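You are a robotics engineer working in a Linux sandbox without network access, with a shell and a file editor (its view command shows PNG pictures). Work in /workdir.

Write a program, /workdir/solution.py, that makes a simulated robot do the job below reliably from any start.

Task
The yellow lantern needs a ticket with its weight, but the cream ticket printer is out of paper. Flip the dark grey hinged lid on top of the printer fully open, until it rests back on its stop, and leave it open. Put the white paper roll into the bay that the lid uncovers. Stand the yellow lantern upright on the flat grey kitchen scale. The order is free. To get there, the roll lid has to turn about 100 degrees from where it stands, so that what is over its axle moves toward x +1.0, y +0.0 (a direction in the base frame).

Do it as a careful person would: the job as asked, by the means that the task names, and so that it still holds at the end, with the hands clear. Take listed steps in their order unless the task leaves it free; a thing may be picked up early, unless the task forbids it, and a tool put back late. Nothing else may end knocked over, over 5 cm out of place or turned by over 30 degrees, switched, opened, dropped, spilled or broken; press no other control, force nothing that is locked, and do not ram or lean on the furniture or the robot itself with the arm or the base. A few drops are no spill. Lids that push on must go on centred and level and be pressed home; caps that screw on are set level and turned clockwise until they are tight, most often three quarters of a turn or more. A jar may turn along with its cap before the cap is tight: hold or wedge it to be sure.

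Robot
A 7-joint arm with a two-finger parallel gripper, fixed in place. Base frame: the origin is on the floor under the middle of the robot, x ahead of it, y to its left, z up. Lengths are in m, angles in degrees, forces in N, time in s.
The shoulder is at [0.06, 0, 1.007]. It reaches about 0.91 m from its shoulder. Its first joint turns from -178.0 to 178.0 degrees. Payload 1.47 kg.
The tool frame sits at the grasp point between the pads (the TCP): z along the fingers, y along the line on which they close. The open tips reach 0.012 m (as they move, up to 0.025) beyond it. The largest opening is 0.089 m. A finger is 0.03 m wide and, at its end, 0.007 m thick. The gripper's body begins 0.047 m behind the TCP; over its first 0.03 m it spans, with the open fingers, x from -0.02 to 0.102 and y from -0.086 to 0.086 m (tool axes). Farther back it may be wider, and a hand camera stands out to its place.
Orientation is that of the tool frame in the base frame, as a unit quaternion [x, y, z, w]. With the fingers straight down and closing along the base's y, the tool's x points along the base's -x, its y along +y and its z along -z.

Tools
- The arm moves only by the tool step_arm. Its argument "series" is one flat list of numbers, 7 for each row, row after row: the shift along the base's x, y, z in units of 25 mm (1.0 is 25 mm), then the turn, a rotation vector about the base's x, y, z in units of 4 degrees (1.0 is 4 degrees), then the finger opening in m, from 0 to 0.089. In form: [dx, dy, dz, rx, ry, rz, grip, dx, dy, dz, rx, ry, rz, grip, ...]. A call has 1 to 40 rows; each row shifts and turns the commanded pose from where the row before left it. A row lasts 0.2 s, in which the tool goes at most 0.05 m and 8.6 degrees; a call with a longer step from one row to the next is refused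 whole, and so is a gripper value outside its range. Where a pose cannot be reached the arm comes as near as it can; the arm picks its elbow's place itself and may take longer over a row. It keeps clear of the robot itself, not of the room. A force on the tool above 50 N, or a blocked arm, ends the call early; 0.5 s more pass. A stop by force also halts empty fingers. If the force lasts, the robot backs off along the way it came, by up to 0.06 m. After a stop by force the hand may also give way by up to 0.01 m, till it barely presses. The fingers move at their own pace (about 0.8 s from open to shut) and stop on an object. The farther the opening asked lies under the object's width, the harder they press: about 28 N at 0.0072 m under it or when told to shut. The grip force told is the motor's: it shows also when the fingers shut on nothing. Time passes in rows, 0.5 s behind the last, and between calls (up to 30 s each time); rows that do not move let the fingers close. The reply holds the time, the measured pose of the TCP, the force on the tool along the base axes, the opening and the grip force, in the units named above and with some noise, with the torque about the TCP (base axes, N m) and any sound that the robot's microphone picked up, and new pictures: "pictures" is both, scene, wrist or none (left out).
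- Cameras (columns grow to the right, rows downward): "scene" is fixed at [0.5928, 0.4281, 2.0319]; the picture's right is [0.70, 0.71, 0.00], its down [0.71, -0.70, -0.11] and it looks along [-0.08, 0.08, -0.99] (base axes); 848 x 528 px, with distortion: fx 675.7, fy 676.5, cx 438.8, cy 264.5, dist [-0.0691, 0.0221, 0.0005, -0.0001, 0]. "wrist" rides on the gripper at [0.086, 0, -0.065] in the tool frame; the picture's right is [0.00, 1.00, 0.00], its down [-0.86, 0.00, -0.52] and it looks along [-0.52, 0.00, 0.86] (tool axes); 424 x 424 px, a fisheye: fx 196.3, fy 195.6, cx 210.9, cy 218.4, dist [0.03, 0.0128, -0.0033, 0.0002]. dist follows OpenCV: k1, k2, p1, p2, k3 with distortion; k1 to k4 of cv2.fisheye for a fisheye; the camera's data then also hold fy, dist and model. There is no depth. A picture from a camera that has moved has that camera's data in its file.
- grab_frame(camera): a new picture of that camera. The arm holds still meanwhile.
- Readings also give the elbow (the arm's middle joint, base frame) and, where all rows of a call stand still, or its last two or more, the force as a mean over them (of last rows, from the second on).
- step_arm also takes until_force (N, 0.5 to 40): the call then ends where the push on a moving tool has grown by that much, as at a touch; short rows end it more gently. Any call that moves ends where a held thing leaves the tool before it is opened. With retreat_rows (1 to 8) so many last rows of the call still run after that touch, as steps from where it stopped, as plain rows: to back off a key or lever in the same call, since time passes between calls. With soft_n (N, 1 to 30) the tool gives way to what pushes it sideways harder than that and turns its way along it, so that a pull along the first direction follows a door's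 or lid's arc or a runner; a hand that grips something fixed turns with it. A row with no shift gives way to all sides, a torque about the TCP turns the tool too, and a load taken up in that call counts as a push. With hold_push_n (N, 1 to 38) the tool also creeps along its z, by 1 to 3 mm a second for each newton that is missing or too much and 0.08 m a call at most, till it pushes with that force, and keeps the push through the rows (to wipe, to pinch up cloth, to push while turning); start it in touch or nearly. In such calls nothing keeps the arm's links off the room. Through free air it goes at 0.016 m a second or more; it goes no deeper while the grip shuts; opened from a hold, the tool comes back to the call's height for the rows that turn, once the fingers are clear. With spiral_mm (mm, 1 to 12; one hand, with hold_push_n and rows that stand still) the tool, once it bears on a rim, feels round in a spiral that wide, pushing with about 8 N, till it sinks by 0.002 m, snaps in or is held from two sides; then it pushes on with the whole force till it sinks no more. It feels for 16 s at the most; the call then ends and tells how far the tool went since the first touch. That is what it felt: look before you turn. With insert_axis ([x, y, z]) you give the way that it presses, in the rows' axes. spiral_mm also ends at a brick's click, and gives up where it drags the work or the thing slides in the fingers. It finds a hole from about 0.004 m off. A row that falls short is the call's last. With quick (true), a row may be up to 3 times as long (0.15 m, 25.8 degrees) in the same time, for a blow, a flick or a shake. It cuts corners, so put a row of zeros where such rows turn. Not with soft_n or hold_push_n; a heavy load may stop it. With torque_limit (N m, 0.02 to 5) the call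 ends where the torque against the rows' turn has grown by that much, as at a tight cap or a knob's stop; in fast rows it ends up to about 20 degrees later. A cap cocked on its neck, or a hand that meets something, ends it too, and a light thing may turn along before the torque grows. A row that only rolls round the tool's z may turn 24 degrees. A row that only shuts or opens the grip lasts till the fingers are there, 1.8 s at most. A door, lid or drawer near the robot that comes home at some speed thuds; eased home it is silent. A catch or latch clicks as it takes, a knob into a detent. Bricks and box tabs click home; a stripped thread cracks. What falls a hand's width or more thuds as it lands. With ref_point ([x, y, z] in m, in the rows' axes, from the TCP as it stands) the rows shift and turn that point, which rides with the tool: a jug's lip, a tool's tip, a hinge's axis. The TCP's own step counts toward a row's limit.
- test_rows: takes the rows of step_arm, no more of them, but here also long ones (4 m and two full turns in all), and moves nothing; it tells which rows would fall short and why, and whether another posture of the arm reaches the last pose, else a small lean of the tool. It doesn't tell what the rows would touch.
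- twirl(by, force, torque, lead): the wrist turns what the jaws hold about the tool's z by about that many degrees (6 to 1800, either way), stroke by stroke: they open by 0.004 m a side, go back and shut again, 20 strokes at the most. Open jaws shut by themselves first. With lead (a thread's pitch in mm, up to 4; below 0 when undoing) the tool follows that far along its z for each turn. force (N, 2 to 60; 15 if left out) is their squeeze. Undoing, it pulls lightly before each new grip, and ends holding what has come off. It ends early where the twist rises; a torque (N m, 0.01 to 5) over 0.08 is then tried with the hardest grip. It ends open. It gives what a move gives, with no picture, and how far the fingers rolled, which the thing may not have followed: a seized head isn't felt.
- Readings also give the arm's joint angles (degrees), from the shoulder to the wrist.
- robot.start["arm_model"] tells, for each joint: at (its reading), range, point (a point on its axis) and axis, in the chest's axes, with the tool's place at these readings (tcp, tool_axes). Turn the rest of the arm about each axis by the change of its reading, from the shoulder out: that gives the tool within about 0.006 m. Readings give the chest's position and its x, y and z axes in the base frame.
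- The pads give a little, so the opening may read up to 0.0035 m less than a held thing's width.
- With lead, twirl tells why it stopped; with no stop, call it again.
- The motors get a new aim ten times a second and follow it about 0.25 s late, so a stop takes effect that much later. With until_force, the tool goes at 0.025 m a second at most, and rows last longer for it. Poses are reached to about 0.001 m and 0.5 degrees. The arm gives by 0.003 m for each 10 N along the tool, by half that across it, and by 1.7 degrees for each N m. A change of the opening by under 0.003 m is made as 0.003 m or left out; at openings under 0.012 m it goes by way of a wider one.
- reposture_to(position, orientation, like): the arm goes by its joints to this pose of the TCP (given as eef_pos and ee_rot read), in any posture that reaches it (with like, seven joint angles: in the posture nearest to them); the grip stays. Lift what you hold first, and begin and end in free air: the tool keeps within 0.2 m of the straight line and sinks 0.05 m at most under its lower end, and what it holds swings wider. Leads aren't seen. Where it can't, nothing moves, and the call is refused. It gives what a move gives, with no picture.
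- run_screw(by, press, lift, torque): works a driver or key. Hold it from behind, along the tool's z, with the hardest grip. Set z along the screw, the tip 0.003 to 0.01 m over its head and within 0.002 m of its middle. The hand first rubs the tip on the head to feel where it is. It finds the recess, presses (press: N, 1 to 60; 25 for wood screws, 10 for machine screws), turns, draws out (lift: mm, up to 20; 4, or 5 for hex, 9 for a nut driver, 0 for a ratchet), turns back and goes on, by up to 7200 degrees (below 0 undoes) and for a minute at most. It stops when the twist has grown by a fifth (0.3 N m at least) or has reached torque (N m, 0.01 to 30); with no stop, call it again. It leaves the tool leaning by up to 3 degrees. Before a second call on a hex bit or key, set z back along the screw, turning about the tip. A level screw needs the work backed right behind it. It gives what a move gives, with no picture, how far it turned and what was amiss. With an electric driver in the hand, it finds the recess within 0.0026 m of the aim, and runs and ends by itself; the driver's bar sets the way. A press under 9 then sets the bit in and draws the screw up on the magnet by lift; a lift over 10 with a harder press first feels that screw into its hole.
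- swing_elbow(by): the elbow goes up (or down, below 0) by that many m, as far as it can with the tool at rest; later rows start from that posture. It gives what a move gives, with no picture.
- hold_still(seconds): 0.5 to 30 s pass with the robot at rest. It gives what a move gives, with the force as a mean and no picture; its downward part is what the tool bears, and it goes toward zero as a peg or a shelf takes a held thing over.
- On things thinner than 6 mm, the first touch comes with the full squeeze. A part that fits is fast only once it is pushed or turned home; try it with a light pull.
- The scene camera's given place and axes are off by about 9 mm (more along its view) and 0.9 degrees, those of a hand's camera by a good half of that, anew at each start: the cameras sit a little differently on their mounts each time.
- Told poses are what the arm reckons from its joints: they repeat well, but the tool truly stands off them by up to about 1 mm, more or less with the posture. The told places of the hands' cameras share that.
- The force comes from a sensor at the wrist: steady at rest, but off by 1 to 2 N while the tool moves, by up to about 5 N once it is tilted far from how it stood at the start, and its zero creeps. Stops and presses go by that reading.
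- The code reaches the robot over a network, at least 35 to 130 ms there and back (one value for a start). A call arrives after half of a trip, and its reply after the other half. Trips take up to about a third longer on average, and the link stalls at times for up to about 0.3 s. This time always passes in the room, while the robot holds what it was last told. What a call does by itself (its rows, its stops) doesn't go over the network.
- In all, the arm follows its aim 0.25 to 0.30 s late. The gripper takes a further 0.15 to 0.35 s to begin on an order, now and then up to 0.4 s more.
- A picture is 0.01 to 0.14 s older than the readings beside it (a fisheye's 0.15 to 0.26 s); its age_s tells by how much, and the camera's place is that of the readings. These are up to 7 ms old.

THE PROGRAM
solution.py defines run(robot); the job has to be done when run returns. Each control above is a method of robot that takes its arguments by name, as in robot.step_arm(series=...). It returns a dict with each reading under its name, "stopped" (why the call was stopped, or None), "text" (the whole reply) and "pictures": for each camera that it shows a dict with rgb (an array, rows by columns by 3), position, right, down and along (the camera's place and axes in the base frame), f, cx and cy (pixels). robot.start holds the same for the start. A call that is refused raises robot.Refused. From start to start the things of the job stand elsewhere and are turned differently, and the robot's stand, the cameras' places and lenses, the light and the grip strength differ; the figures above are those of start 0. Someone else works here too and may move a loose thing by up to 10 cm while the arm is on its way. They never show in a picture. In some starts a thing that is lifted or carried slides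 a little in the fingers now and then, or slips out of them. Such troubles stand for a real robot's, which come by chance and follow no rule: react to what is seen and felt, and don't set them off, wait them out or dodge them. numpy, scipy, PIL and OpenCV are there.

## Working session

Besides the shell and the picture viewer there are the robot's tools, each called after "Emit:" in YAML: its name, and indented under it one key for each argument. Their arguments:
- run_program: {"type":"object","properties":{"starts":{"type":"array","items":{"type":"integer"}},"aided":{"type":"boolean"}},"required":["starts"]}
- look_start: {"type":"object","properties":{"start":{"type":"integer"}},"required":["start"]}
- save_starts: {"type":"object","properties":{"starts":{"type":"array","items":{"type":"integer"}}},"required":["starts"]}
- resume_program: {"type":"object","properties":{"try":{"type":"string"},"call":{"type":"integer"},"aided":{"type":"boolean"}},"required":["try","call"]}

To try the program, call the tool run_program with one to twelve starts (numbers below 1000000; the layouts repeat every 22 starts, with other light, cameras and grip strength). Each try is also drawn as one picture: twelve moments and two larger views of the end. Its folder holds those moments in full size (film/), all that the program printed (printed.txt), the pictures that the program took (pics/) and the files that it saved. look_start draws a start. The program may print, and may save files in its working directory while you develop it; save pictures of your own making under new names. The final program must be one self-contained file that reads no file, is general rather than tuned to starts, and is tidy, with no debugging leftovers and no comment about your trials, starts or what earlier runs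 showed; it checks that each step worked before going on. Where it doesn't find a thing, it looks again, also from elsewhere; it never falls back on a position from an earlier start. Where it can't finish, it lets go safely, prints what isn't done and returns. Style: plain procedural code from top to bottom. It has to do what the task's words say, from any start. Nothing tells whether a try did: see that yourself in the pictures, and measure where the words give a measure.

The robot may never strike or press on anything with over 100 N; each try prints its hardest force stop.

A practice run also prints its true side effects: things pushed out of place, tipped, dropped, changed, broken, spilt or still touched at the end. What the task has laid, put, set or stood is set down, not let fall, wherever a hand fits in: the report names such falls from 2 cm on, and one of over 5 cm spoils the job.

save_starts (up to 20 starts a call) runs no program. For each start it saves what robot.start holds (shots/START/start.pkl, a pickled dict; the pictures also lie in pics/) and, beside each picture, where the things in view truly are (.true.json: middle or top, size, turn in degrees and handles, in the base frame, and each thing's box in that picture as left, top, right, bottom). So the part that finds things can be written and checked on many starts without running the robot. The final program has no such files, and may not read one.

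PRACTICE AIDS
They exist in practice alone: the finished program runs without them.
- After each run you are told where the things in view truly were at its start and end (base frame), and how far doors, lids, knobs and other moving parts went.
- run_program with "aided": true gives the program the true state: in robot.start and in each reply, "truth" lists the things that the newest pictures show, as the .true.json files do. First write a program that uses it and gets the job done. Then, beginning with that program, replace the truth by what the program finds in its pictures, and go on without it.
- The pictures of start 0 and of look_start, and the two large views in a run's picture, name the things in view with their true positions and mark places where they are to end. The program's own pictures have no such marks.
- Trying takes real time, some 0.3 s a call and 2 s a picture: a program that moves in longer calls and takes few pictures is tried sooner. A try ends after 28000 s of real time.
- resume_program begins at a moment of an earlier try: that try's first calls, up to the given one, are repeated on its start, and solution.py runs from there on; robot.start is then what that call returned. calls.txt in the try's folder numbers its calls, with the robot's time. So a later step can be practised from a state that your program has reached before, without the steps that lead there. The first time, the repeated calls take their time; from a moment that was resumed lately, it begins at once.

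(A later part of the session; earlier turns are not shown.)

```bash
cd /workdir && cat dev/p1_see.py
```

```text
# ---------------------------------------------------------------- pictures

def make_view(picture):
    """A picture as channels (light, brown, green) with its camera."""
    rgb = picture["rgb"].astype(np.float32)
    fisheye = picture.get("model") == "fisheye"
    rows, columns = np.indices(rgb.shape[:2])
    usable = np.minimum(np.minimum(rows, rgb.shape[0] - rows), np.minimum(columns, rgb.shape[1] - columns)) > 3
    if fisheye:
        usable &= np.hypot(columns - picture["cx"], rows - picture["cy"]) < 1.1 * picture["f"]
        white = np.median(rgb[-45:-20, 170:250], axis=(0, 1))       # the gripper's body
        rgb *= white.mean() / white
    red, green, blue = np.moveaxis(rgb, 2, 0)
    total = red + green + blue
    warm, greenish = 3.0 * (red - blue) / (total + 30.0), 2.0 * (2.0 * green - red - blue) / (total + 30.0)
    channels = np.dstack([total / np.percentile(total[usable], 85), warm - 1.17 * greenish, greenish])
    return {"channels": channels.astype(np.float32), "usable": usable.astype(np.uint8), "fisheye": fisheye,
            "position": np.array(picture["position"]), "axes": np.array([picture["right"], picture["down"], picture["along"]]),
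            "focus": np.array([picture["f"], picture.get("fy", picture["f"])]),
            "middle": np.array([picture["cx"], picture["cy"]]), "lens": picture.get("dist", np.zeros(5))}


def corrected(view, offset):
    """The view with its camera shifted and turned in its own axes."""
    return dict(view, position=view["position"] + offset[:3] @ view["axes"],
                axes=Rotation.from_rotvec(offset[3:], degrees=True).as_matrix() @ view["axes"])


def project(view, points):
    local = (np.asarray(points, float) - view["position"]) @ view["axes"].T
    across, k = np.maximum(np.linalg.norm(local[..., :2], axis=-1), 1e-9), view["lens"]
    angle = np.arctan2(across, local[..., 2])
    if view["fisheye"]:
        radius = angle * np.polyval([k[3], k[2], k[1], k[0], 1.0], np.minimum(angle, 1.4) ** 2)
    else:
        slope = np.tan(np.minimum(angle, 1.0))
        radius = slope * np.polyval([k[4], k[1], k[0], 1.0], slope ** 2)
    return view["middle"] + view["focus"] * local[..., :2] * (radius / across)[..., None]


def sight_lines(view, pixels):
    """Unit rays through pixels of the wrist camera."""
    flat, k = (pixels - view["middle"]) / view["focus"], view["lens"]
    angle = radius = np.maximum(np.linalg.norm(flat, axis=1), 1e-9)
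    for _ in range(8):
        angle = radius / np.polyval([k[3], k[2], k[1], k[0], 1.0], angle ** 2)
    return np.c_[flat * (np.sin(angle) / radius)[:, None], np.cos(angle)] @ view["axes"]


def sample(image, pixels):
    return cv2.remap(image, pixels.astype(np.float32), None, cv2.INTER_LINEAR)


def facing(direction):
    """Axes (two across, one along) of a look in this direction."""
    along = direction / np.linalg.norm(direction)
    across = np.cross([0.0, 1.0, 0.0] if abs(along[1]) < 0.8 else [1.0, 0.0, 0.0], along)
    across /= np.linalg.norm(across)
    return np.array([across, np.cross(along, across), along])


def outline(view, corners, spacing):
    """Places along the outline of a convex solid, clockwise in the picture, as weights of its corners."""
    seen = (corners - view["position"]) @ facing(corners.mean(0) - view["position"]).T
    hull = cv2.convexHull((seen[:, :2] / seen[:, 2:]).astype(np.float32), returnPoints=False).ravel()
    pixels, unit = project(view, corners), np.eye(len(corners))
    places, directions = [], []
    for a, b in zip(hull, np.roll(hull, -1)):
        count = int(np.clip(np.linalg.norm(pixels[b] - pixels[a]) / spacing, 1, 60))
        for share in (np.arange(count) + 0.5) / count:
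            places.append(unit[a] + share * (unit[b] - unit[a]))
            directions.append(unit[b] - unit[a])
    return np.array(places), np.array(directions)


def mask_out(view, corners, margin=3):
    """Marks the pixels that a convex solid covers as unusable."""
    places, _ = outline(view, corners, 6.0)
    polygon = [np.round(project(view, places @ corners)).astype(np.int32)]
    cv2.fillPoly(view["usable"], polygon, 0)
    cv2.polylines(view["usable"], polygon, True, 0, 2 * margin + 1)


def find_pattern(view, pattern, middle, reach, yaws, step):
    """Best places (score, frame) of a level pattern within reach of middle, on the level of middle."""
    (x0, x1, y0, y1), level, weights, patches = pattern
    xs, ys = np.meshgrid(np.arange(x0, x1, step / 4), np.arange(y0, y1, step / 4))
    template = np.zeros(xs.shape + (3,), np.float32)
    for (x, y, half_x, half_y, rounding), colour in patches:
        beyond = np.maximum(np.abs(xs - x) - half_x + rounding, 0), np.maximum(np.abs(ys - y) - half_y + rounding, 0)
        template[np.hypot(*beyond) <= rounding] = colour
    template = cv2.GaussianBlur(template, (0, 0), 2.0)[::4, ::4] * np.float32(weights)

    half = reach + np.hypot(max(-x0, x1), max(-y0, y1))
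    count = int(half / step)
    grid = step * np.arange(-count, count + 1)
    pixels = project(view, middle + np.dstack([*np.meshgrid(grid, grid), np.full((len(grid),) * 2, level)]))
    top, usable = sample(view["channels"], pixels) * np.float32(weights), sample(view["usable"], pixels) > 0
    if not usable.any():
        return []
    top[~usable] = np.median(top[usable], axis=0)
    found, size = [], 2 * int(reach / step) + 1
    for yaw in yaws:
        spin = turn("z", yaw)[:2, :2]
        corner = count + spin @ (np.array([x0, y0]) / step - size // 2)
        shape = (size + template.shape[1] - 1, size + template.shape[0] - 1)
        turned = cv2.warpAffine(top, np.c_[spin, corner], shape, flags=cv2.INTER_LINEAR | cv2.WARP_INVERSE_MAP)
        scores = cv2.matchTemplate(turned, template, cv2.TM_CCOEFF_NORMED)
        for row, column in np.argwhere((scores == cv2.dilate(scores, np.ones((9, 9)))) & (scores > 0.4)):
            shift = spin @ (np.array([column, row]) - size // 2) * step
            found.append((scores[row, column], np.r_[middle + np.r_[shift, 0.0], yaw]))
    return sorted(found, key=lambda place: -place[0])


def fit_edges(view, solids, guess, slack, contrast, searches=(6, 3, 2)):
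    """Adjusts guess (by about slack) until the outlines of solids(guess) lie on edges of the picture.

    contrast weighs the channels so that their sum rises from a solid to what is around it.
    Gives the result and the share of the visible outline that lies on an edge.
    """
    image = cv2.GaussianBlur(view["channels"] @ np.float32(contrast), (0, 0), 0.7)
    guess, slack = np.array(guess, float), np.array(slack, float)
    change = np.zeros(len(guess))
    for search in searches:
        parts = solids(guess + change * slack)
        places, directions = (block_diag(*rows) for rows in zip(*(outline(view, part, 3.0) for part in parts)))
        corners = np.vstack(parts)
        pixels = project(view, places @ corners)
        along = project(view, (places + 0.01 * directions) @ corners) - pixels
        outward = along[:, ::-1] * [1.0, -1.0] / np.maximum(np.linalg.norm(along, axis=1), 1e-9)[:, None]
        steps = np.arange(-search - 1.0, search + 1.1, 0.25)
        lines = pixels[:, None] + steps[:, None] * outward[:, None]
        visible = sample(view["usable"], lines)[:, np.abs(steps) <= 2].all(1)
        profiles = sample(image, lines)
        rise = (profiles[:, 8:] - profiles[:, :-8]) * sample(view["usable"], lines)[:, 4:-4]
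        best = np.argmax(rise * np.exp(-0.5 * (steps[4:-4] / search) ** 2), axis=1)
        edge = visible & (rise[np.arange(len(best)), best] > 0.04)
        if edge.sum() < 10:
            return guess, 0.0
        near = np.maximum(rise, 0.0) ** 4 * (np.abs(steps[4:-4] - steps[4:-4][best, None]) <= 1.0) + 1e-12
        targets = pixels + (near @ steps[4:-4] / near.sum(1))[:, None] * outward

        def misses(trial):
            moved = project(view, places[edge] @ np.vstack(solids(guess + trial * slack)))
            return np.r_[np.arctan(np.sum((moved - targets[edge]) * outward[edge], axis=1) * 2.5 / search), trial]

        result = least_squares(misses, change, max_nfev=15)
        change = result.x
    return guess + change * slack, np.sum(np.abs(result.fun[:-len(guess)]) < 0.9) / visible.sum()


def box(x0, x1, y0, y1, z0, z1):
    return np.array(list(itertools.product((x0, x1), (y0, y1), (z0, z1))))


def disc(radius, z, count=24):
    angles = np.linspace(0.0, 2.0 * np.pi, count, endpoint=False)
    return np.c_[radius * np.cos(angles), radius * np.sin(angles), np.full(count, z)]


def finger(side, width):
    """Corners of a finger in the tool's axes."""
    corners = np.vstack([box(-0.012, 0.012, 0.0, 0.007, 0.0125, 0.0125), box(-0.015, 0.015, 0.0, 0.007, 0.009, 0.009),
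                         box(-0.015, 0.015, 0.0, 0.009, -0.018, -0.012)])
    return (corners + [0.0, width / 2.0, 0.0]) * [1.0, side, 1.0]


def roll_corners(lying):
    corners = np.vstack([disc(ROLL_WIDTH / 2.0, 0.0), disc(ROLL_WIDTH / 2.0, ROLL_HEIGHT)])
    return corners[:, ::-1] + [-ROLL_HEIGHT / 2.0, 0.0, ROLL_WIDTH / 2.0] if lying else corners


def scale_corners():
    return np.vstack([disc(0.02, 0.0, 16) + corner for corner in box(-0.09, 0.09, -0.065, 0.065, 0.012, 0.016)])


def lid_parts(angle):
    return [on_lid(box(*sides), angle) for sides in LID]


def lantern_axes(lantern):
    """A lantern is the middle of its foot, its yaw and its leans about its own y and x."""
    return turn("z", lantern[3]) @ turn("y", lantern[4]) @ turn("x", lantern[5])


def lantern_corners(lantern):
    ring = disc(0.0135, 0.0, 12)[:, [2, 0, 1]] + [0.0, 0.0, 0.1205]
    corners = np.vstack([box(-0.0346, 0.0346, -0.0346, 0.0346, 0.0, 0.005), box(-0.037, 0.037, -0.037, 0.037, 0.076, EAVES_Z),
                         box(-0.0086, 0.0086, -0.0086, 0.0086, 0.105, 0.11), ring])
    return lantern[:3] + corners @ lantern_axes(lantern).T


def lantern_middle(lantern):
    return lantern[:3] + LANTERN_MIDDLE * lantern_axes(lantern)[:, 2]


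# ---------------------------------------------------------------- finding things

def camera_offset(job, pictures):
    """How the wrist camera sits on its mount, from the outline of the open fingers in these pictures."""
    view = make_view(dict(pictures[-1], rgb=np.max([picture["rgb"] for picture in pictures], axis=0)))
    edges = np.linspace(FINGER_OUTLINE[:-1], FINGER_OUTLINE[1:], 10, axis=1)
    points = job["position"] + np.vstack([edges, edges[:, ::-1] * [1.0, -1.0, 1.0]]) @ job["axes"].T
    along = np.gradient(project(view, points), axis=1)[:, 1:-1]
    outward = along[..., ::-1] * [1.0, -1.0] / np.linalg.norm(along, axis=2, keepdims=True)
    slack = np.repeat([0.005, 0.35], 3)

    def mismatch(change, image, reach):
        pixels = project(corrected(view, change * slack), points[:, 1:-1])
        rise = sample(image, pixels + reach * outward) - sample(image, pixels - reach * outward)
        return 0.0005 * change @ change - np.mean(np.tanh(rise / 0.5))

    light = view["channels"][..., 0]
    coarse, fine = cv2.GaussianBlur(np.minimum(light, 0.65), (0, 0), 2.0), cv2.GaussianBlur(light, (0, 0), 0.8)
    grid = [np.r_[shift, 0.0, 0.0, 0.0] for shift in itertools.product(np.arange(-4.0, 4.1, 0.4), repeat=3)]
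    change = min(grid, key=lambda change: mismatch(change, coarse, 2.5))
    for image, reach in ((coarse, 2.5), (fine, 1.0), (fine, 1.0)):
        simplex = change + 0.3 * np.eye(7, 6)
        change = minimize(mismatch, change, (image, reach), "Nelder-Mead", options={"initial_simplex": simplex}).x
    note("offset", change * slack, mismatch(change, fine, 1.0))  # DEBUG
    return change * slack


def wrist_view(job, picture):
    """The wrist picture without the gripper."""
    view, half = corrected(make_view(picture), job["offset"]), job["width"] / 2.0
    link = np.vstack([box(-0.016, 0.016, half - 0.002, half + 0.012, -0.02, -0.02), box(0.0, 0.016, half, half + 0.025, -0.025, -0.025),
                      box(-0.016, 0.016, min(half - 0.01, 0.025), 0.086, -0.047, -0.047)])
    for part in (finger(-1, job["width"]), finger(1, job["width"]), link, link * [1.0, -1.0, 1.0],
                 box(0.0, 0.03, -0.06, 0.06, -0.07, -0.047)):
        mask_out(view, job["position"] + part @ job["axes"].T)
    return view


def fit_frame(view, parts, frame, contrast, searches=(6, 3, 2)):
    """Shifts and turns a frame on its level until its parts match the picture."""
    def solids(flat):
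        return [to_base(np.insert(flat, 2, frame[2]), part) for part in parts]

    flat, quality = fit_edges(view, solids, np.delete(frame, 2), (0.01, 0.01, 4.0), contrast, searches)
    return np.insert(flat, 2, frame[2]), quality


def still_there(view, parts, frame, contrast):
    fitted, quality = fit_frame(view, parts, frame, contrast)
    note("still there", fitted - frame, quality)  # DEBUG
    return quality > 0.4 and np.linalg.norm(fitted[:2] - frame[:2]) < 0.008


def find_printer(view, near, reach, yaws):
    """The printer's frame, by the keys and the switch on its deck."""
    controls = [box(*sides) - DECK_MIDDLE for sides in CONTROLS]
    for score, deck in find_pattern(view, DECK_PATTERN, np.r_[near[:2], COUNTER_Z], reach, yaws, 0.004)[:3]:
        deck, quality = fit_frame(view, controls, deck, DARKER)
        note("printer", score, quality)  # DEBUG
        if score > 0.6 and score + quality > 1.35:
            return np.r_[to_base(deck, -DECK_MIDDLE), wrap(deck[3])]
    return None


def bright_share(view, frame, sides, angle=0.0):
    """How much of the top of a box looks bright; the box turns about the hinge by angle."""
    xs, ys = np.meshgrid(np.linspace(*sides[:2], 14)[1:-1], np.linspace(*sides[2:4], 14)[1:-1])
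    points = to_base(frame, on_lid(np.dstack([xs, ys, np.full(xs.shape, sides[5])]), angle))
    return np.mean(sample(view["channels"], project(view, points))[..., 0] > 0.65)


def lid_angle(view, printer):
    """How far the lid is open, or None if it is not clear, as when it is seen edge on."""
    def solids(state):
        return [to_base(printer, part + [0.0, *state[1:]]) for part in lid_parts(state[0])]

    fits = [fit_edges(view, solids, (guess, 0.0, 0.0), (6.0, 0.002, 0.001), DARKER) for guess in range(0, 101, 10)]
    for state, quality in sorted(fits, key=lambda fit: -fit[1]):
        note("lid", state, quality, [bright_share(view, printer, sides, state[0]) for sides in LID])  # DEBUG
        if quality < 0.5:
            break
        if all(bright_share(view, printer, sides, state[0]) < 0.2 for sides in (LID if state[0] < 45.0 else LID[1:])):
            return state[0]
    return None


def find_scale(job, view):
    """The scale's frame, its x toward the back of the counter."""
    middle, yaws = to_base(job["room"], [-0.35, 0.2, 0.0]), job["room"][3] + np.arange(-90, 90, 6)
    for score, scale in find_pattern(view, SCALE_PATTERN, middle, 0.3, yaws, 0.005)[:3]:
        scale, quality = fit_frame(view, [scale_corners()], scale, GREYER)
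        note("scale", score, quality)  # DEBUG
        if score > 0.6 and quality > 0.65:
            return scale
    return None


def ground_under(job, point):
    """Height of what bears a thing at this place, or None beyond the counter."""
    x, y, _ = to_local(job["printer"], point[:3])
    if -0.217 < x < 0.0 and -0.061 < y < 0.175:
        return COUNTER_Z + (BAY[2] if max(abs(x - BAY[0]), abs(y)) < 0.052 else DECK_Z)
    if job["scale"] is not None and np.all(np.abs(to_local(job["scale"], point[:3])[:2]) < SCALE_HALF):
        return COUNTER_Z + PAN[2]
    x, y, _ = to_local(job["room"], point[:3])
    return COUNTER_Z if -0.62 < x < 0.0 and -0.2 < y < 0.6 else None


def fit_rim(view, foot):
    """Adjusts the middle of a standing roll's foot by the rim of its top."""
    return fit_edges(view, lambda foot: [foot + disc(ROLL_WIDTH / 2.0, ROLL_HEIGHT)], foot, (0.005, 0.005, 0.004), WHITER, (5, 3, 2))


def find_roll(job, view, near, reach):
    """The roll's frame and lean (0 or 90), on the counter, the scale or the printer's deck."""
    for level in COUNTER_Z + np.array([0.0, DECK_Z, PAN[2]]):
        for score, roll in find_pattern(view, ROLL_END_PATTERN, np.r_[near[:2], level], reach, [0.0], 0.002):
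            if score > 0.6 and ground_under(job, roll) == level:
                foot, quality = fit_rim(view, roll[:3])
                note("roll", level, score, quality, foot - roll[:3])  # DEBUG
                if quality > 0.45 and score + quality > 1.35:
                    return np.r_[foot if foot[2] > level + 0.005 else roll[:3], 0.0, 0.0]
    for score, roll in find_pattern(view, ROLL_SIDE_PATTERN, np.r_[near[:2], COUNTER_Z], reach, range(0, 90, 15), 0.004)[:12]:
        if score > 0.6 and ground_under(job, roll) == COUNTER_Z:
            fits = [fit_frame(view, [roll_corners(True)], roll + [0.0, 0.0, 0.0, yaw], WHITER) for yaw in (0.0, 90.0)]
            roll, quality = max(fits, key=lambda fit: fit[1])
            note("lying roll", score, np.array([fit[1] for fit in fits]))  # DEBUG
            if quality > 0.7:
                return np.r_[roll, 90.0]
    return None


def yellow_blobs(job, view):
    """Patches of the lantern's colour over the counter: a rough middle, and how far they extend in each direction."""
    _, brown, green = np.moveaxis(cv2.GaussianBlur(view["channels"], (0, 0), 0.7), 2, 0)
    count, labels, stats, _ = cv2.connectedComponentsWithStats(np.uint8((green > 0.22) & (brown > -0.2)) & view["usable"])
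    hidden = cv2.erode(view["usable"], np.ones((5, 5))) == 0
    blobs = []
    for label in np.flatnonzero(stats[1:, cv2.CC_STAT_AREA] > 400) + 1:
        rim = cv2.findContours(np.uint8(labels == label), cv2.RETR_EXTERNAL, cv2.CHAIN_APPROX_NONE)[0][0][:, 0]
        lines = sight_lines(view, rim)
        axes = facing(lines.mean(0))
        middle = view["position"] + axes[2] * (COUNTER_Z + LANTERN_MIDDLE - view["position"][2]) / min(axes[2, 2], -0.01)
        reach = (lines @ axes[:2].T) / (lines @ axes[2])[:, None] @ FAN
        free = reach[hidden[rim[:, 1], rim[:, 0]]].max(0, initial=-np.inf) < reach.max(0) - 0.005
        if ground_under(job, middle) is not None and to_local(job["room"], middle)[0] < -0.14:
            blobs.append({"middle": middle, "camera": view["position"], "axes": axes, "reach": reach.max(0), "free": free})
    return blobs


def fit_lantern(blobs, guess, slack):
    """Fits the lantern's extent in every direction to that of the blobs. Gives the lantern and by how much it misses."""
    def gaps(change):
        corners, parts = lantern_corners(guess + change * slack), []
        for blob in blobs:
            seen = (corners - blob["camera"]) @ blob["axes"].T
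            gap = ((seen[:, :2] / np.maximum(seen[:, 2:], 0.01) @ FAN).max(0) - blob["reach"]) * seen[:, 2].mean()
            parts.append(np.where(blob["free"], gap, np.minimum(gap, 0.0)))
        return np.concatenate(parts)

    change = np.zeros(6)
    for scale in (0.01, 0.002):
        change = least_squares(lambda trial: np.r_[np.arctan(gaps(trial) / scale), 0.5 * trial], change, max_nfev=20).x
    return guess + change * slack, np.sum(np.abs(gaps(change))) / max(1, sum(blob["free"].sum() for blob in blobs))


def lantern_near(middle, yaw, lean, roll=0.0):
    lantern = np.r_[middle, yaw, lean, roll]
    lantern[:3] -= LANTERN_MIDDLE * lantern_axes(lantern)[:, 2]
    return lantern


def find_lantern(job, view, last=None):
    """The lantern, taken to stand upright unless it leaned when last seen."""
    fits = []
    for blob in yellow_blobs(job, view):
        if blob["free"].mean() < 0.5:
            continue
        if last is not None and not is_upright(last):
            guesses = [lantern_near(np.r_[blob["middle"][:2], lantern_middle(last)[2]], *last[3:])]
        else:
            foot = np.r_[blob["middle"][:2], ground_under(job, blob["middle"])]
            guesses = [np.r_[foot, yaw, 0.0, 0.0] for yaw in range(0, 180, 30)]
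        fits += [fit_lantern([blob], guess, np.array([0.05, 0.05, 0.0, 40.0, 0.0, 0.0])) for guess in guesses]
    lantern, miss = min(fits, key=lambda fit: fit[1], default=(None, 1.0))
    note("lantern", miss * 1000, lantern)  # DEBUG
    return lantern if miss < 0.004 else None


def is_upright(lantern):
    return lantern_axes(lantern)[2, 2] > np.cos(np.radians(5.0))
```

```bash
cd /workdir && cat dev/p2_move.py && cat dev/p9_debug.py
```

```text
# ---------------------------------------------------------------- moving

def take_readings(job, reply):
    job["position"] = np.array(reply["eef_pos"])
    job["axes"] = Rotation.from_quat(reply["ee_rot"]).as_matrix()
    job["width"], job["squeeze"] = reply["width"], reply["grip_force"]
    job["force"] = np.array(reply["force"])


def measured_pose(job):
    x, y, z = job["axes"].T
    heading = np.degrees(np.arctan2(y[0], -y[1]))
    return np.r_[job["position"], heading, np.degrees(np.arctan2(x[2], -z[2]))]


def aim_where_it_is(job):
    job["pose"], job["aim"] = measured_pose(job), job["axes"]


def rows_through(job, poses, step, turn_step):
    point, axes, rows = job["pose"][:3], job["aim"], []
    for pose in poses:
        shift = pose[:3] - point
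        spin = Rotation.from_matrix(tool_axes(*pose[3:]) @ axes.T).as_rotvec(degrees=True)
        count = int(max(1, np.ceil(np.linalg.norm(shift) / step), np.ceil(np.linalg.norm(spin) / turn_step)))
        rows += [[*(shift / count / 0.025), *(spin / count / 4.0), job["grip"]]] * count
        point, axes = pose[:3], tool_axes(*pose[3:])
    return np.array(rows)


def follow(job, poses, step=0.03, turn_step=6.0, **options):
    """Moves through the poses. False if the arm was stopped or did not get there."""
    rows = rows_through(job, poses, step, turn_step)
    for first in range(0, len(rows), 40):
        reply = job["robot"].step_arm(series=rows[first:first + 40].ravel().tolist(), **options)
        take_readings(job, reply)
        if reply["stopped"]:
            note("STOP", reply["t"], reply["stopped"][:60], reply["force"], reply["width"], reply["grip_force"], to_local(job["room"], job["position"]))  # DEBUG
            break
    if reply["stopped"] or np.linalg.norm(job["position"] - poses[-1][:3]) > 0.008:
        note("SHORT", job["position"] - poses[-1][:3], reply["text"][:200] if not reply["stopped"] else "")  # DEBUG
        aim_where_it_is(job)
        return False
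    job["pose"], job["aim"] = np.array(poses[-1]), tool_axes(*poses[-1][3:])
    return True


def set_grip(job, opening):
    job["grip"] = float(np.clip(opening, 0.0, WIDE_OPEN))
    take_readings(job, job["robot"].step_arm(series=([0.0] * 6 + [job["grip"]]) * 2))


def look(job):
    reply = job["robot"].step_arm(series=[0.0] * 6 + [job["grip"]], pictures="wrist")
    take_readings(job, reply)
    record(job, reply)  # DEBUG
    return wrist_view(job, reply["pictures"]["wrist"])


def holds(job, width):
    return job["squeeze"] > 8.0 and abs(job["width"] - width) < 0.006


def bearing(job, point):
    """Direction of a point as seen from the shoulder."""
    return np.degrees(np.arctan2(point[1] - job["shoulder"][1], point[0] - job["shoulder"][0]))


def sweep(job, start, goal):
    """Poses from start to goal on a curve round the shoulder, the wrist never passing its limit."""
    def polar(pose):
        angle = bearing(job, pose)
        return np.array([np.linalg.norm(pose[:2] - job["shoulder"][:2]), angle, pose[2], wrap(pose[3] - angle), pose[4]])

    a, b = polar(start), polar(goal)
    count = int(max(np.linalg.norm(goal[:3] - start[:3]) / 0.025, np.abs(b - a)[[1, 3, 4]].sum() / 6.0)) + 1
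    poses = []
    for radius, angle, z, heading, tilt in np.linspace(a, b, count + 1)[1:]:
        x, y, _ = job["shoulder"] + turn("z", angle) @ [radius, 0.0, 0.0]
        poses.append(np.array([x, y, z, wrap(angle + heading), tilt]))
    return poses


def travel(job, goal, height):
    """Goes to the goal with the tool no lower than height on the way."""
    start = at_height(job["pose"], max(job["pose"][2], height))
    above = at_height(goal, max(goal[2], height))
    return follow(job, [start] + sweep(job, start, above) + [goal])


def touch_down(job, lowest):
    """Sinks until something bears the tool. False if nothing did down to the height lowest."""
    last = None
    for _ in range(6):
        if follow(job, [at_height(job["pose"], lowest)], step=0.002, until_force=3.0):
            return False
        if last is not None and last - job["position"][2] < 0.002:
            return True
        last = job["position"][2]
    return True


def wrist_point(job, pose):
    along = tool_axes(*pose[3:])[:, 2]
    flange = pose[:3] - 0.247 * along
    inward = job["shoulder"] + [0.0, 0.0, 0.1] - flange
    inward -= along * (inward @ along)
    return flange + 0.076 * inward / np.linalg.norm(inward)


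def clearance(job, pose, others, load=(0.0, 0.0)):
    """Least gap of the hand, the wrist and a load (depth under the tool, radius) to obstacles and others (middle, radius)."""
    balls = np.array([[x, side * y, z, radius] for side in (-1, 1) for x, y, z, radius in (
        (-0.008, 0.048, 0.005, 0.009), (0.008, 0.048, 0.005, 0.009), (0.0, 0.055, -0.025, 0.015),
        (0.0, 0.07, -0.055, 0.018), (0.0, 0.025, -0.09, 0.04), (0.085, 0.0, -0.07, 0.025),
        (0.0, 0.0, -0.14, 0.045), (0.0, 0.0, -0.2, 0.045), (0.0, 0.0, -0.26, 0.05))])
    middles = np.vstack([pose[:3] + balls[:, :3] @ tool_axes(*pose[3:]).T, wrist_point(job, pose), raised(pose, -load[0])[:3]])
    radii = np.r_[balls[:, 3], 0.06, load[1]]
    local = to_local(job["room"], middles)[:, None]
    gaps = [np.linalg.norm(local - np.clip(local, OBSTACLES[:, 0], OBSTACLES[:, 1]), axis=2).min(1) - radii]
    gaps += [np.linalg.norm(middles - middle, axis=1) - radius - radii for middle, radius in others]
    return np.min(gaps)


def awkwardness(job, pose, hover, others):
    """Grows with a twisted wrist, a folded or stretched arm and a tight fit."""
    cost = (wrap(pose[3] - bearing(job, pose)) / 90.0) ** 2
    for place in (pose, at_height(pose, hover)):
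        reach = np.linalg.norm(wrist_point(job, place) - job["shoulder"])
        cost += (max(0.0, 0.24 - reach) / 0.04) ** 2 + (max(0.0, reach - 0.615) / 0.015) ** 2
        cost += (max(0.0, 0.02 - clearance(job, place, others)) / 0.012) ** 2
    return cost


def best_grasp(job, grasps, others):
    """The least awkward of the grasps (pose, extra cost) that the arm can reach."""
    ranked = sorted(grasps, key=lambda grasp: grasp[1] + awkwardness(job, grasp[0], grasp[0][2] + STAGES[0], others))
    for pose, _ in ranked[:6]:
        hover = raised(pose, STAGES[0])
        rows = rows_through(job, sweep(job, job["pose"], hover)[::3] + [hover, pose], 1.0, 90.0)
        if "every row is in reach" in job["robot"].test_rows(series=rows[:40].ravel().tolist())["text"]:
            return pose
        note("out of reach", pose)  # DEBUG
    return ranked[0][0] if ranked else None


def low_path(job, goal, hang, load, others):
    """A way to the goal's place for a load that hangs so far under the tool: over the counter, as low as is clear."""
    for lift in (0.04, 0.085, 0.125):
        start, end = at_height(job["pose"], max(job["pose"][2], COUNTER_Z + hang + lift)), at_height(goal, COUNTER_Z + hang + lift)
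        direct = sweep(job, start, end)
        needed = min(0.008, clearance(job, start, others, load), clearance(job, end, others, load)) - 0.001
        aside = turn("z", 90.0) @ (end[:3] - start[:3]) * [1.0, 1.0, 0.0]
        for detour in (0.0, 0.05, -0.05, 0.1, -0.1):
            middle = direct[len(direct) // 2] + np.r_[detour * aside / (np.linalg.norm(aside) + 1e-6), 0.0, 0.0]
            path = [start] + sweep(job, start, middle) + sweep(job, middle, end)
            inland = np.all(to_local(job["room"], middle[:3])[:2] > OBSTACLES[0, 0, :2] + 0.05)
            if (inland or not detour) and min(clearance(job, pose, others, load) for pose in path) > needed:
                note("path", lift, detour)  # DEBUG
                return path
    return [start] + direct


def carry(job, poses, width, **options):
    """Moves through the poses with a thing of this width. False if it was lost or the way was blocked."""
    for _ in range(3):
        if follow(job, poses, step=0.02, turn_step=5.0, **options) or not holds(job, width):
            return holds(job, width)
        if np.linalg.norm(job["force"]) > 15.0 or "until_force" in options:
            return False
        poses = poses[np.argmin([np.linalg.norm(pose[:3] - job["pose"][:3]) for pose in poses]):]
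    return False




import pickle,sys,traceback
LOG=[];np.set_printoptions(precision=4,suppress=True,linewidth=200)
def note(*a):
    print('  ',*[round(float(x),4) if isinstance(x,(float,np.floating)) else x for x in a],file=open('dbg.txt','a'))
def record(job,r):
    f=sys._getframe(2);tag=f.f_code.co_name
    LOG.append(dict(r['pictures']['wrist'],name='wrist',tag=tag,p=job['position'],R=job['axes'],width=job['width'],truth=r.get('truth',[]),job={k:v for k,v in job.items() if k!='robot'}))
    print(len(LOG)-1,tag,'t',r['t'],to_local(job['room'],job['position']).round(3),round(wrap(job['pose'][3]-job['room'][3])),round(job['pose'][4]),np.round(r['joint angles']).astype(int).tolist(),r['width'],r['grip_force'],
      [(t['name'][:6],t['centre'],t['yaw'],t['tilt']) for t in r.get('truth',[]) if t['name'][:6] in('yellow','ticket')],file=open('dbg.txt','a'))
def hook(job,where): pass
_run=run
def run(robot):
    try: _run(robot)
    finally: pickle.dump(LOG,open('log.pkl','wb'))
```

```bash
cd /workdir && cat dev/p3_job.py
```

```text
# ---------------------------------------------------------------- looking round

def find_room(job):
    """Finds the printer roughly, and with it the counter and what stands round it."""
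    reply = job["robot"].start
    for _ in range(3):
        for camera in ("scene", "wrist"):
            job["room"] = find_printer(make_view(reply["pictures"][camera]), [0.45, 0.0], 0.7, range(0, 360, 4))
            if job["room"] is not None:
                job["printer"] = job["room"]
                return True
        inward = turn("z", bearing(job, job["pose"])) @ [-0.03, 0.0, 0.05]
        follow(job, [job["pose"] + np.r_[inward, 0.0, 0.0]], until_force=8.0)
        reply = job["robot"].step_arm(series=[0.0] * 6 + [job["grip"]], pictures="both")
    return False


def lookout(job, index):
    *place, tilt = LOOKOUTS[index]
    point = to_base(job["room"], place)
    return pose_at(point, bearing(job, point), tilt)


def get_ready(job):
    """Leaves the shelves, turns the camera to the far side of the hand and calibrates it."""
    robot, pose = job["robot"], job["pose"]
    pictures = [robot.start["pictures"]["wrist"]]
    x, y, z = to_local(job["room"], pose[:3])
    away = np.r_[to_base(job["room"], [min(x, -0.46), y, z]), pose[3:]]
    free = to_base(job["room"], [-0.47, -0.05, max(z, 0.36)])
    follow(job, [away] + sweep(job, away, np.r_[free, away[3] + bearing(job, free) - bearing(job, away), away[4]]))
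    pictures.append(robot.grab_frame(camera="wrist")["pictures"]["wrist"])
    goal = lookout(job, 0)
    try:
        take_readings(job, robot.reposture_to(position=goal[:3].tolist(), like=[goal[3], -15, 0, 100, 0, 70, 0],
                                              orientation=Rotation.from_matrix(tool_axes(*goal[3:])).as_quat().tolist()))
        aim_where_it_is(job)
    except robot.Refused:
        travel(job, goal, goal[2])
    reply = robot.step_arm(series=[0.0] * 6 + [job["grip"]], pictures="wrist")
    take_readings(job, reply)
    LOG.append(dict(name="cal", tag="cal", pictures=pictures + [reply["pictures"]["wrist"]], job={k: job[k] for k in ("position", "axes", "width")}))  # DEBUG
    job["offset"] = camera_offset(job, pictures + [reply["pictures"]["wrist"]])


def survey(job, sight):
    """Looks from one lookout after the other until sight(view) finds something."""
    for index in range(len(LOOKOUTS)):
        job["grip"] = WIDE_OPEN
        travel(job, lookout(job, index), COUNTER_Z + 0.2)
        found = sight(look(job))
        if found is not None:
            return found
    return None


def update_printer(job, view):
    """Finds the printer anew, or at least its controls where they were. Gives its frame, or None."""
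    printer = find_printer(view, to_base(job["printer"], DECK_MIDDLE), 0.12, job["printer"][3] + np.arange(-30, 31, 3))
    if printer is not None:
        job["printer"] = printer
    elif not still_there(view, [box(*sides) for sides in CONTROLS], job["printer"], DARKER):
        return None
    return job["printer"]


def update_scale(job, view):
    scale = find_scale(job, view)
    if scale is not None:
        job["scale"] = scale
    return scale


def roll_anywhere(job, view):
    return find_roll(job, view, to_base(job["room"], [-0.35, 0.08, 0.0]), 0.38)


def face_printer(job):
    """Looks at the printer from its front and finds it anew. Gives the view, or None."""
    job["grip"] = WIDE_OPEN
    for x, y, z, heading, tilt in ((-0.21, 0.0, 0.2, 5.0, 45.0), (-0.25, 0.02, 0.23, 10.0, 42.0), (-0.3, 0.0, 0.28, 20.0, 35.0)):
        travel(job, pose_at(to_base(job["printer"], [x, y, z]), job["printer"][3] + heading, tilt), COUNTER_Z + 0.2)
        view = look(job)
        if update_printer(job, view) is not None:
            return view
    return None


# ---------------------------------------------------------------- picking and placing

def pick_up(job, thing, sight, grasps, width, others):
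    """Goes down to the thing in stages, finding it anew at each, and grips it. Gives it as last seen, or None."""
    stage = 0
    for _ in range(14):
        if stage == 0:
            follow(job, [at_height(job["pose"], max(job["pose"][2], thing[2] + 0.17))])
            grasp = best_grasp(job, grasps(thing), others)
            if grasp is None or not travel(job, raised(grasp, STAGES[0]), COUNTER_Z + 0.18):
                return None
        else:
            grasp = min(grasps(thing), key=lambda new: abs(wrap(new[0][3] - grasp[3])) + abs(new[0][4] - grasp[4]))[0]
            if not follow(job, [at_height(grasp, job["pose"][2]), raised(grasp, STAGES[stage])], until_force=5.0):
                return None
        seen = sight(look(job), thing)
        last = stage == len(STAGES) - 1
        if seen is None and not last:
            return None
        moved = 0.0 if seen is None else np.linalg.norm(seen[:2] - thing[:2])
        note("stage", stage, moved)  # DEBUG
        if moved > (0.005 if last else 0.015):
            thing, stage = seen, 0
        elif not last:
            thing, stage = seen, stage + 1
        else:
            set_grip(job, width - 0.012)
            return thing if holds(job, width) else None
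    return None


def let_go(job, opening, back=0.0):
    """Opens the fingers and takes the hand off, first back along them and then up."""
    set_grip(job, opening)
    away = backed(job["pose"], back)
    follow(job, [away, at_height(away, max(away[2], COUNTER_Z + 0.16))], until_force=8.0)


def give_up_hold(job):
    """Sets down what the hand may still hold and takes the hand off."""
    if holds(job, ROLL_WIDTH) or holds(job, ROLL_HEIGHT) or holds(job, LANTERN_WIDTH):
        touch_down(job, COUNTER_Z + 0.04)
    let_go(job, min(WIDE_OPEN, job["width"] + 0.02))


def may_try(job, step):
    """Uses up one of the tries that are left for a step. False if there is none."""
    job["tries"][step] -= 1
    return job["tries"][step] >= 0


# ---------------------------------------------------------------- the lantern

def lean_toward(lantern, heading):
    up = lantern_axes(lantern)[:, 2] @ turn("z", heading)
    return np.degrees(np.arctan2(up[0], up[2]))


def lantern_grasps(lantern):
    """Grasps across the eaves from which the lantern can be stood upright."""
    axes, grasps = lantern_axes(lantern), []
    for normal in (axes[:, 0], axes[:, 1], -axes[:, 0], -axes[:, 1]):
        heading = np.degrees(np.arctan2(normal[0], -normal[1]))
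        for standing_tilt in (43.0, 54.0, 65.0):
            tilt = standing_tilt - lean_toward(lantern, heading)
            if abs(normal[2]) < 0.35 and -32.0 < tilt < 66.0:
                pose = pose_at(lantern[:3] + EAVES_Z * axes[:, 2], heading, tilt, EAVES_SPOT)
                grasps.append((pose, ((standing_tilt - 43.0) / 15.0) ** 2 + (normal[2] / 0.1) ** 2))
    return grasps


def study_lantern(job, middle):
    """Finds how the lantern leans or lies, from three sides."""
    blobs = []
    for side in (-75.0, 180.0, 75.0):
        point = middle + turn("z", bearing(job, middle) + side) @ [0.09, 0.0, 0.0] - turn("z", bearing(job, middle)) @ [0.04, 0.0, 0.0]
        travel(job, pose_at(np.r_[point[:2], COUNTER_Z + 0.21], bearing(job, point), 38.0), COUNTER_Z + 0.21)
        near = [blob for blob in yellow_blobs(job, look(job)) if np.linalg.norm(blob["middle"] - middle) < 0.08]
        blobs += sorted(near, key=lambda blob: np.linalg.norm(blob["middle"] - middle))[:1]
    if len(blobs) < 2:
        return None
    middle = np.mean([blob["middle"] for blob in blobs], axis=0)
    fits = [fit_lantern(blobs, lantern_near(middle, yaw, lean), np.array([0.05, 0.05, 0.02, 40.0, 25.0, 8.0]))
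            for yaw in range(0, 360, 30) for lean in (10.0, 85.0)]
    lantern, miss = min(fits, key=lambda fit: fit[1])
    note("studied", miss * 1000, lantern)  # DEBUG
    return lantern if miss < 0.005 else None


def locate_lantern(job, view):
    if job["scale"] is None or not still_there(view, [scale_corners()], job["scale"], GREYER):
        update_scale(job, view)
    job["roll"] = roll_anywhere(job, view)
    lantern = find_lantern(job, view)
    if lantern is not None:
        grounds = {ground_under(job, corner) for corner in lantern_corners(lantern)[:8]} - {None}
        if len(grounds) == 1:
            return lantern
    for blob in yellow_blobs(job, view):
        lantern = study_lantern(job, blob["middle"])
        if lantern is not None:
            return lantern
    return None


def is_on_pan(job, lantern):
    x, y, z = to_local(job["scale"], lantern[:3]) - PAN
    return is_upright(lantern) and max(abs(x), abs(y)) < 0.025 and abs(z) < 0.008


def put_on_scale(job, tilt, others):
    """Carries the held lantern to the scale and sets it down with the tool at this tilt."""
    doubted = None
    for _ in range(4):
        pan = to_base(job["scale"], PAN)
        before = pose_at(pan - turn("z", bearing(job, pan)) @ [0.17, 0.0, 0.0], bearing(job, pan), tilt)
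        if not carry(job, low_path(job, before, EAVES_Z + 0.005, (0.04, 0.068), others), LANTERN_WIDTH):
            return False
        if update_scale(job, look(job)) is None:
            continue
        pan = to_base(job["scale"], PAN)
        goal = pose_at(pan + [0.0, 0.0, EAVES_Z], bearing(job, pan), tilt, EAVES_SPOT)
        if not carry(job, [at_height(goal, max(job["pose"][2], goal[2] + 0.022)), raised(goal, 0.022)], LANTERN_WIDTH):
            return False
        confirmed = doubted is not None and np.linalg.norm(pan - doubted) < 0.008
        if confirmed or still_there(look(job), [scale_corners()], job["scale"], GREYER):
            if not touch_down(job, goal[2] - 0.008) or not holds(job, LANTERN_WIDTH):
                return False
            note("set down", job["position"][2] - goal[2])  # DEBUG
            let_go(job, WIDE_OPEN, back=0.1)
            return True
        doubted = pan
    return False


def stand_lantern(job):
    """Works until the lantern is seen to stand upright on the scale's pan. False if it does not."""
    while True:
        lantern = job["lantern"] = survey(job, lambda view: locate_lantern(job, view))
        if lantern is None or (job["scale"] is None and survey(job, lambda view: update_scale(job, view)) is None):
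            return False
        if is_on_pan(job, lantern):
            return True
        if not may_try(job, "lantern"):
            return False
        others = [] if job["roll"] is None else [(job["roll"][:3] + [0.0, 0.0, 0.025], 0.045)]
        lantern = pick_up(job, lantern, lambda view, last: find_lantern(job, view, last), lantern_grasps, LANTERN_WIDTH, others)
        if lantern is None or not put_on_scale(job, job["pose"][4] + lean_toward(lantern, job["pose"][3]), others):
            give_up_hold(job)


# ---------------------------------------------------------------- the lid

def raise_lid(job, angle):
    """Pinches the lid's tab from both sides and swings the lid half open."""
    printer, corner = job["printer"], (-0.015, 0.0, 0.022)      # the fingers' lowest corner
    angle = 0.0 if angle < 8.0 else angle
    pinch = pose_at(to_base(printer, on_lid([-0.132, 0.0, DECK_Z + 0.003], angle)), printer[3], 35.0, corner)
    job["grip"] = TAB_WIDTH + 0.015
    if not follow(job, [raised(pinch, 0.042)]):
        return
    if angle == 0.0 and not still_there(look(job), lid_parts(0.0), printer, DARKER) and not job["tab doubted"]:
        job["tab doubted"] = True
        return
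    if not follow(job, [raised(pinch, 0.009 if angle == 0.0 else 0.0)], until_force=4.0):
        return
    if angle == 0.0:
        if not touch_down(job, pinch[2] - 0.012) or job["position"][2] > pinch[2] + 0.003:
            return
        note("deck", job["position"][2] - pinch[2])  # DEBUG
        follow(job, [raised(job["pose"], 0.003)])
    set_grip(job, TAB_WIDTH - 0.009)
    if holds(job, TAB_WIDTH):
        pivot = np.array([-0.127, 0.0, 0.095])
        spot = (to_base(printer, on_lid(pivot, angle)) - job["pose"][:3]) @ job["aim"]
        follow(job, [pose_at(to_base(printer, on_lid(pivot + [0.0015 * (step - angle) / 50.0, 0.0, 0.0], step)), printer[3], 35.0, spot)
                     for step in np.linspace(angle, 56.0, 15)[1:]])
    set_grip(job, TAB_WIDTH + 0.013)
    follow(job, [backed(job["pose"], 0.03)])


def push_lid(job, force):
    """Pushes the half-open lid back with the shut fingers. True if it was felt to come against its stop."""
    printer, tip = job["printer"], (0.015, 0.0, 0.025)

    def under_lid(angle):
        return pose_at(to_base(printer, on_lid([-0.105, 0.0, 0.087], angle)), printer[3] + 10.0, 62.0, tip)

    set_grip(job, 0.0)
    before = pose_at(to_base(printer, [-0.155, 0.0, 0.145]), printer[3] + 10.0, 62.0, tip)
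    stopped = False
    if follow(job, [before] + [under_lid(angle) for angle in range(32, 93, 4)], step=0.015):
        stopped = not follow(job, [under_lid(angle) for angle in range(93, 109)], until_force=force)
    x, _, z = to_local(printer, job["position"] + job["axes"] @ tip) - HINGE
    note("pushed", stopped, np.degrees(np.arctan2(z, -x)), job["force"])  # DEBUG
    follow(job, [backed(job["pose"], 0.06)])
    return stopped and np.degrees(np.arctan2(z, -x)) > LID_STOP - 5.0


def open_lid(job):
    """Works until the lid is seen to lie back on its stop. False if it does not."""
    force = 3.0
    while True:
        view = face_printer(job)
        if view is None:
            return False
        angle = lid_angle(view, job["printer"])
        if angle is not None and angle > LID_STOP - (5.0 if job["stop felt"] else 1.5):
            return True
        if not may_try(job, "lid"):
            return False
        if angle is not None and angle < 38.0:
            raise_lid(job, angle)
        else:
            job["stop felt"] = push_lid(job, force)
            force = min(force + 0.7, 5.0)


# ---------------------------------------------------------------- the roll

def roll_grasps(job, roll):
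    """Grasps near the top: across a standing roll, by the ends of a lying one."""
    headings = roll[3] + np.array([-90.0, 90.0]) if roll[4] else bearing(job, roll) + np.arange(-90.0, 91.0, 10.0)
    return [(pose_at(roll[:3] + [0.0, 0.0, ROLL_GRASP_Z], heading, 35.0), 0.0) for heading in headings]


def has_slid(job, view):
    """Whether the upright roll hangs lower in the fingers than where it was gripped."""
    gripped = job["position"] - [0.0, 0.0, ROLL_GRASP_Z]
    foot, quality = fit_rim(view, gripped)
    note("hold", gripped[2] - foot[2], quality)  # DEBUG
    return quality < 0.55 or foot[2] < gripped[2] - 0.012


def before_printer(job, z):
    return pose_at(to_base(job["printer"], [-0.325, 0.0, z]), job["printer"][3] + 15.0, 35.0)


def bring_to_printer(job, width, others):
    """Lifts the gripped roll and carries it to the printer's front. False if it does not stay firmly held."""
    wary = width == ROLL_WIDTH and job["tries"]["roll"] > 2
    if not carry(job, [raised(job["pose"], 0.04)], width) or (wary and has_slid(job, look(job))):
        return False
    if not carry(job, low_path(job, before_printer(job, 0.0), ROLL_GRASP_Z, (0.028, 0.044), others), width):
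        return False
    view = look(job)
    update_printer(job, view)
    return not (wary and has_slid(job, view))


def put_in_bay(job, width):
    """Takes the held roll over the deck and sets it down on the floor of the bay."""
    doubted, height = None, COUNTER_Z + 0.18
    for _ in range(3):
        goal = pose_at(to_base(job["printer"], BAY + [-0.002, 0.0, ROLL_GRASP_Z]), job["printer"][3], 35.0)
        if not carry(job, [at_height(job["pose"], height), at_height(goal, height)], width):
            return False
        confirmed = doubted is not None and np.linalg.norm(goal[:3] - doubted[:3]) < 0.006
        if confirmed or still_there(look(job), lid_parts(LID_STOP), job["printer"], DARKER):
            if carry(job, [raised(goal, 0.025)], width, until_force=4.0) and touch_down(job, goal[2] - 0.01) and holds(job, width):
                note("set down", job["position"][2] - goal[2])  # DEBUG
                let_go(job, width + 0.007)
                return True
        if not holds(job, width) or not carry(job, [at_height(job["pose"], height), before_printer(job, 0.18)], width):
            return False
        update_printer(job, look(job))
        doubted = goal
    return False


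def load_roll(job):
    """Works until the roll is seen in the bay. False if it is not."""
    while True:
        view, roll = face_printer(job), None
        if view is not None:
            roll = find_roll(job, view, to_base(job["printer"], DECK_MIDDLE), 0.15)
            if roll is None and bright_share(view, job["printer"], BAY_FLOOR) > 0.15:
                return True
        if roll is None:
            roll = survey(job, lambda view: roll_anywhere(job, view))
        if roll is None or not may_try(job, "roll"):
            return False
        width = ROLL_HEIGHT if roll[4] else ROLL_WIDTH
        others = [] if job["lantern"] is None else [(lantern_middle(job["lantern"]), 0.08)]
        roll = pick_up(job, roll, lambda view, last: find_roll(job, view, last, 0.12),
                       lambda roll: roll_grasps(job, roll), width, others)
        at_printer = roll is not None and (roll[2] > COUNTER_Z + 0.05 or bring_to_printer(job, width, others))
        if not at_printer or not put_in_bay(job, width):
            give_up_hold(job)


# ---------------------------------------------------------------- the job

def run(robot):
    job = {"robot": robot, "grip": WIDE_OPEN, "scale": None, "lantern": None, "roll": None,
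           "stop felt": False, "tab doubted": False, "tries": {"lantern": 8, "lid": 9, "roll": 14},
           "shoulder": np.array(robot.start["chest position"]) + robot.start["arm_model"]["point"][1]}
    take_readings(job, robot.start)
    aim_where_it_is(job)
    lantern_done = lid_done = roll_done = False
    try:
        if find_room(job):
            get_ready(job)
            if survey(job, lambda view: update_printer(job, view)) is not None:
                job["room"] = job["printer"]
            hook(job, "ready")  # DEBUG
            for _ in range(2):      # the second round only looks, unless something has come undone
                lantern_done = stand_lantern(job)
                lid_done = open_lid(job)
                hook(job, "lid")  # DEBUG
                roll_done = lid_done and load_roll(job)
            travel(job, lookout(job, 0), COUNTER_Z + 0.2)
    except robot.Refused as refusal:
        print("The robot refused a move:", refusal)
        give_up_hold(job)

    for done, step in ((lantern_done, "the lantern upright on the scale"), (lid_done, "the lid fully open"),
                       (roll_done, "the roll in the bay")):
        print("Done:" if done else "Not done:", step)
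```

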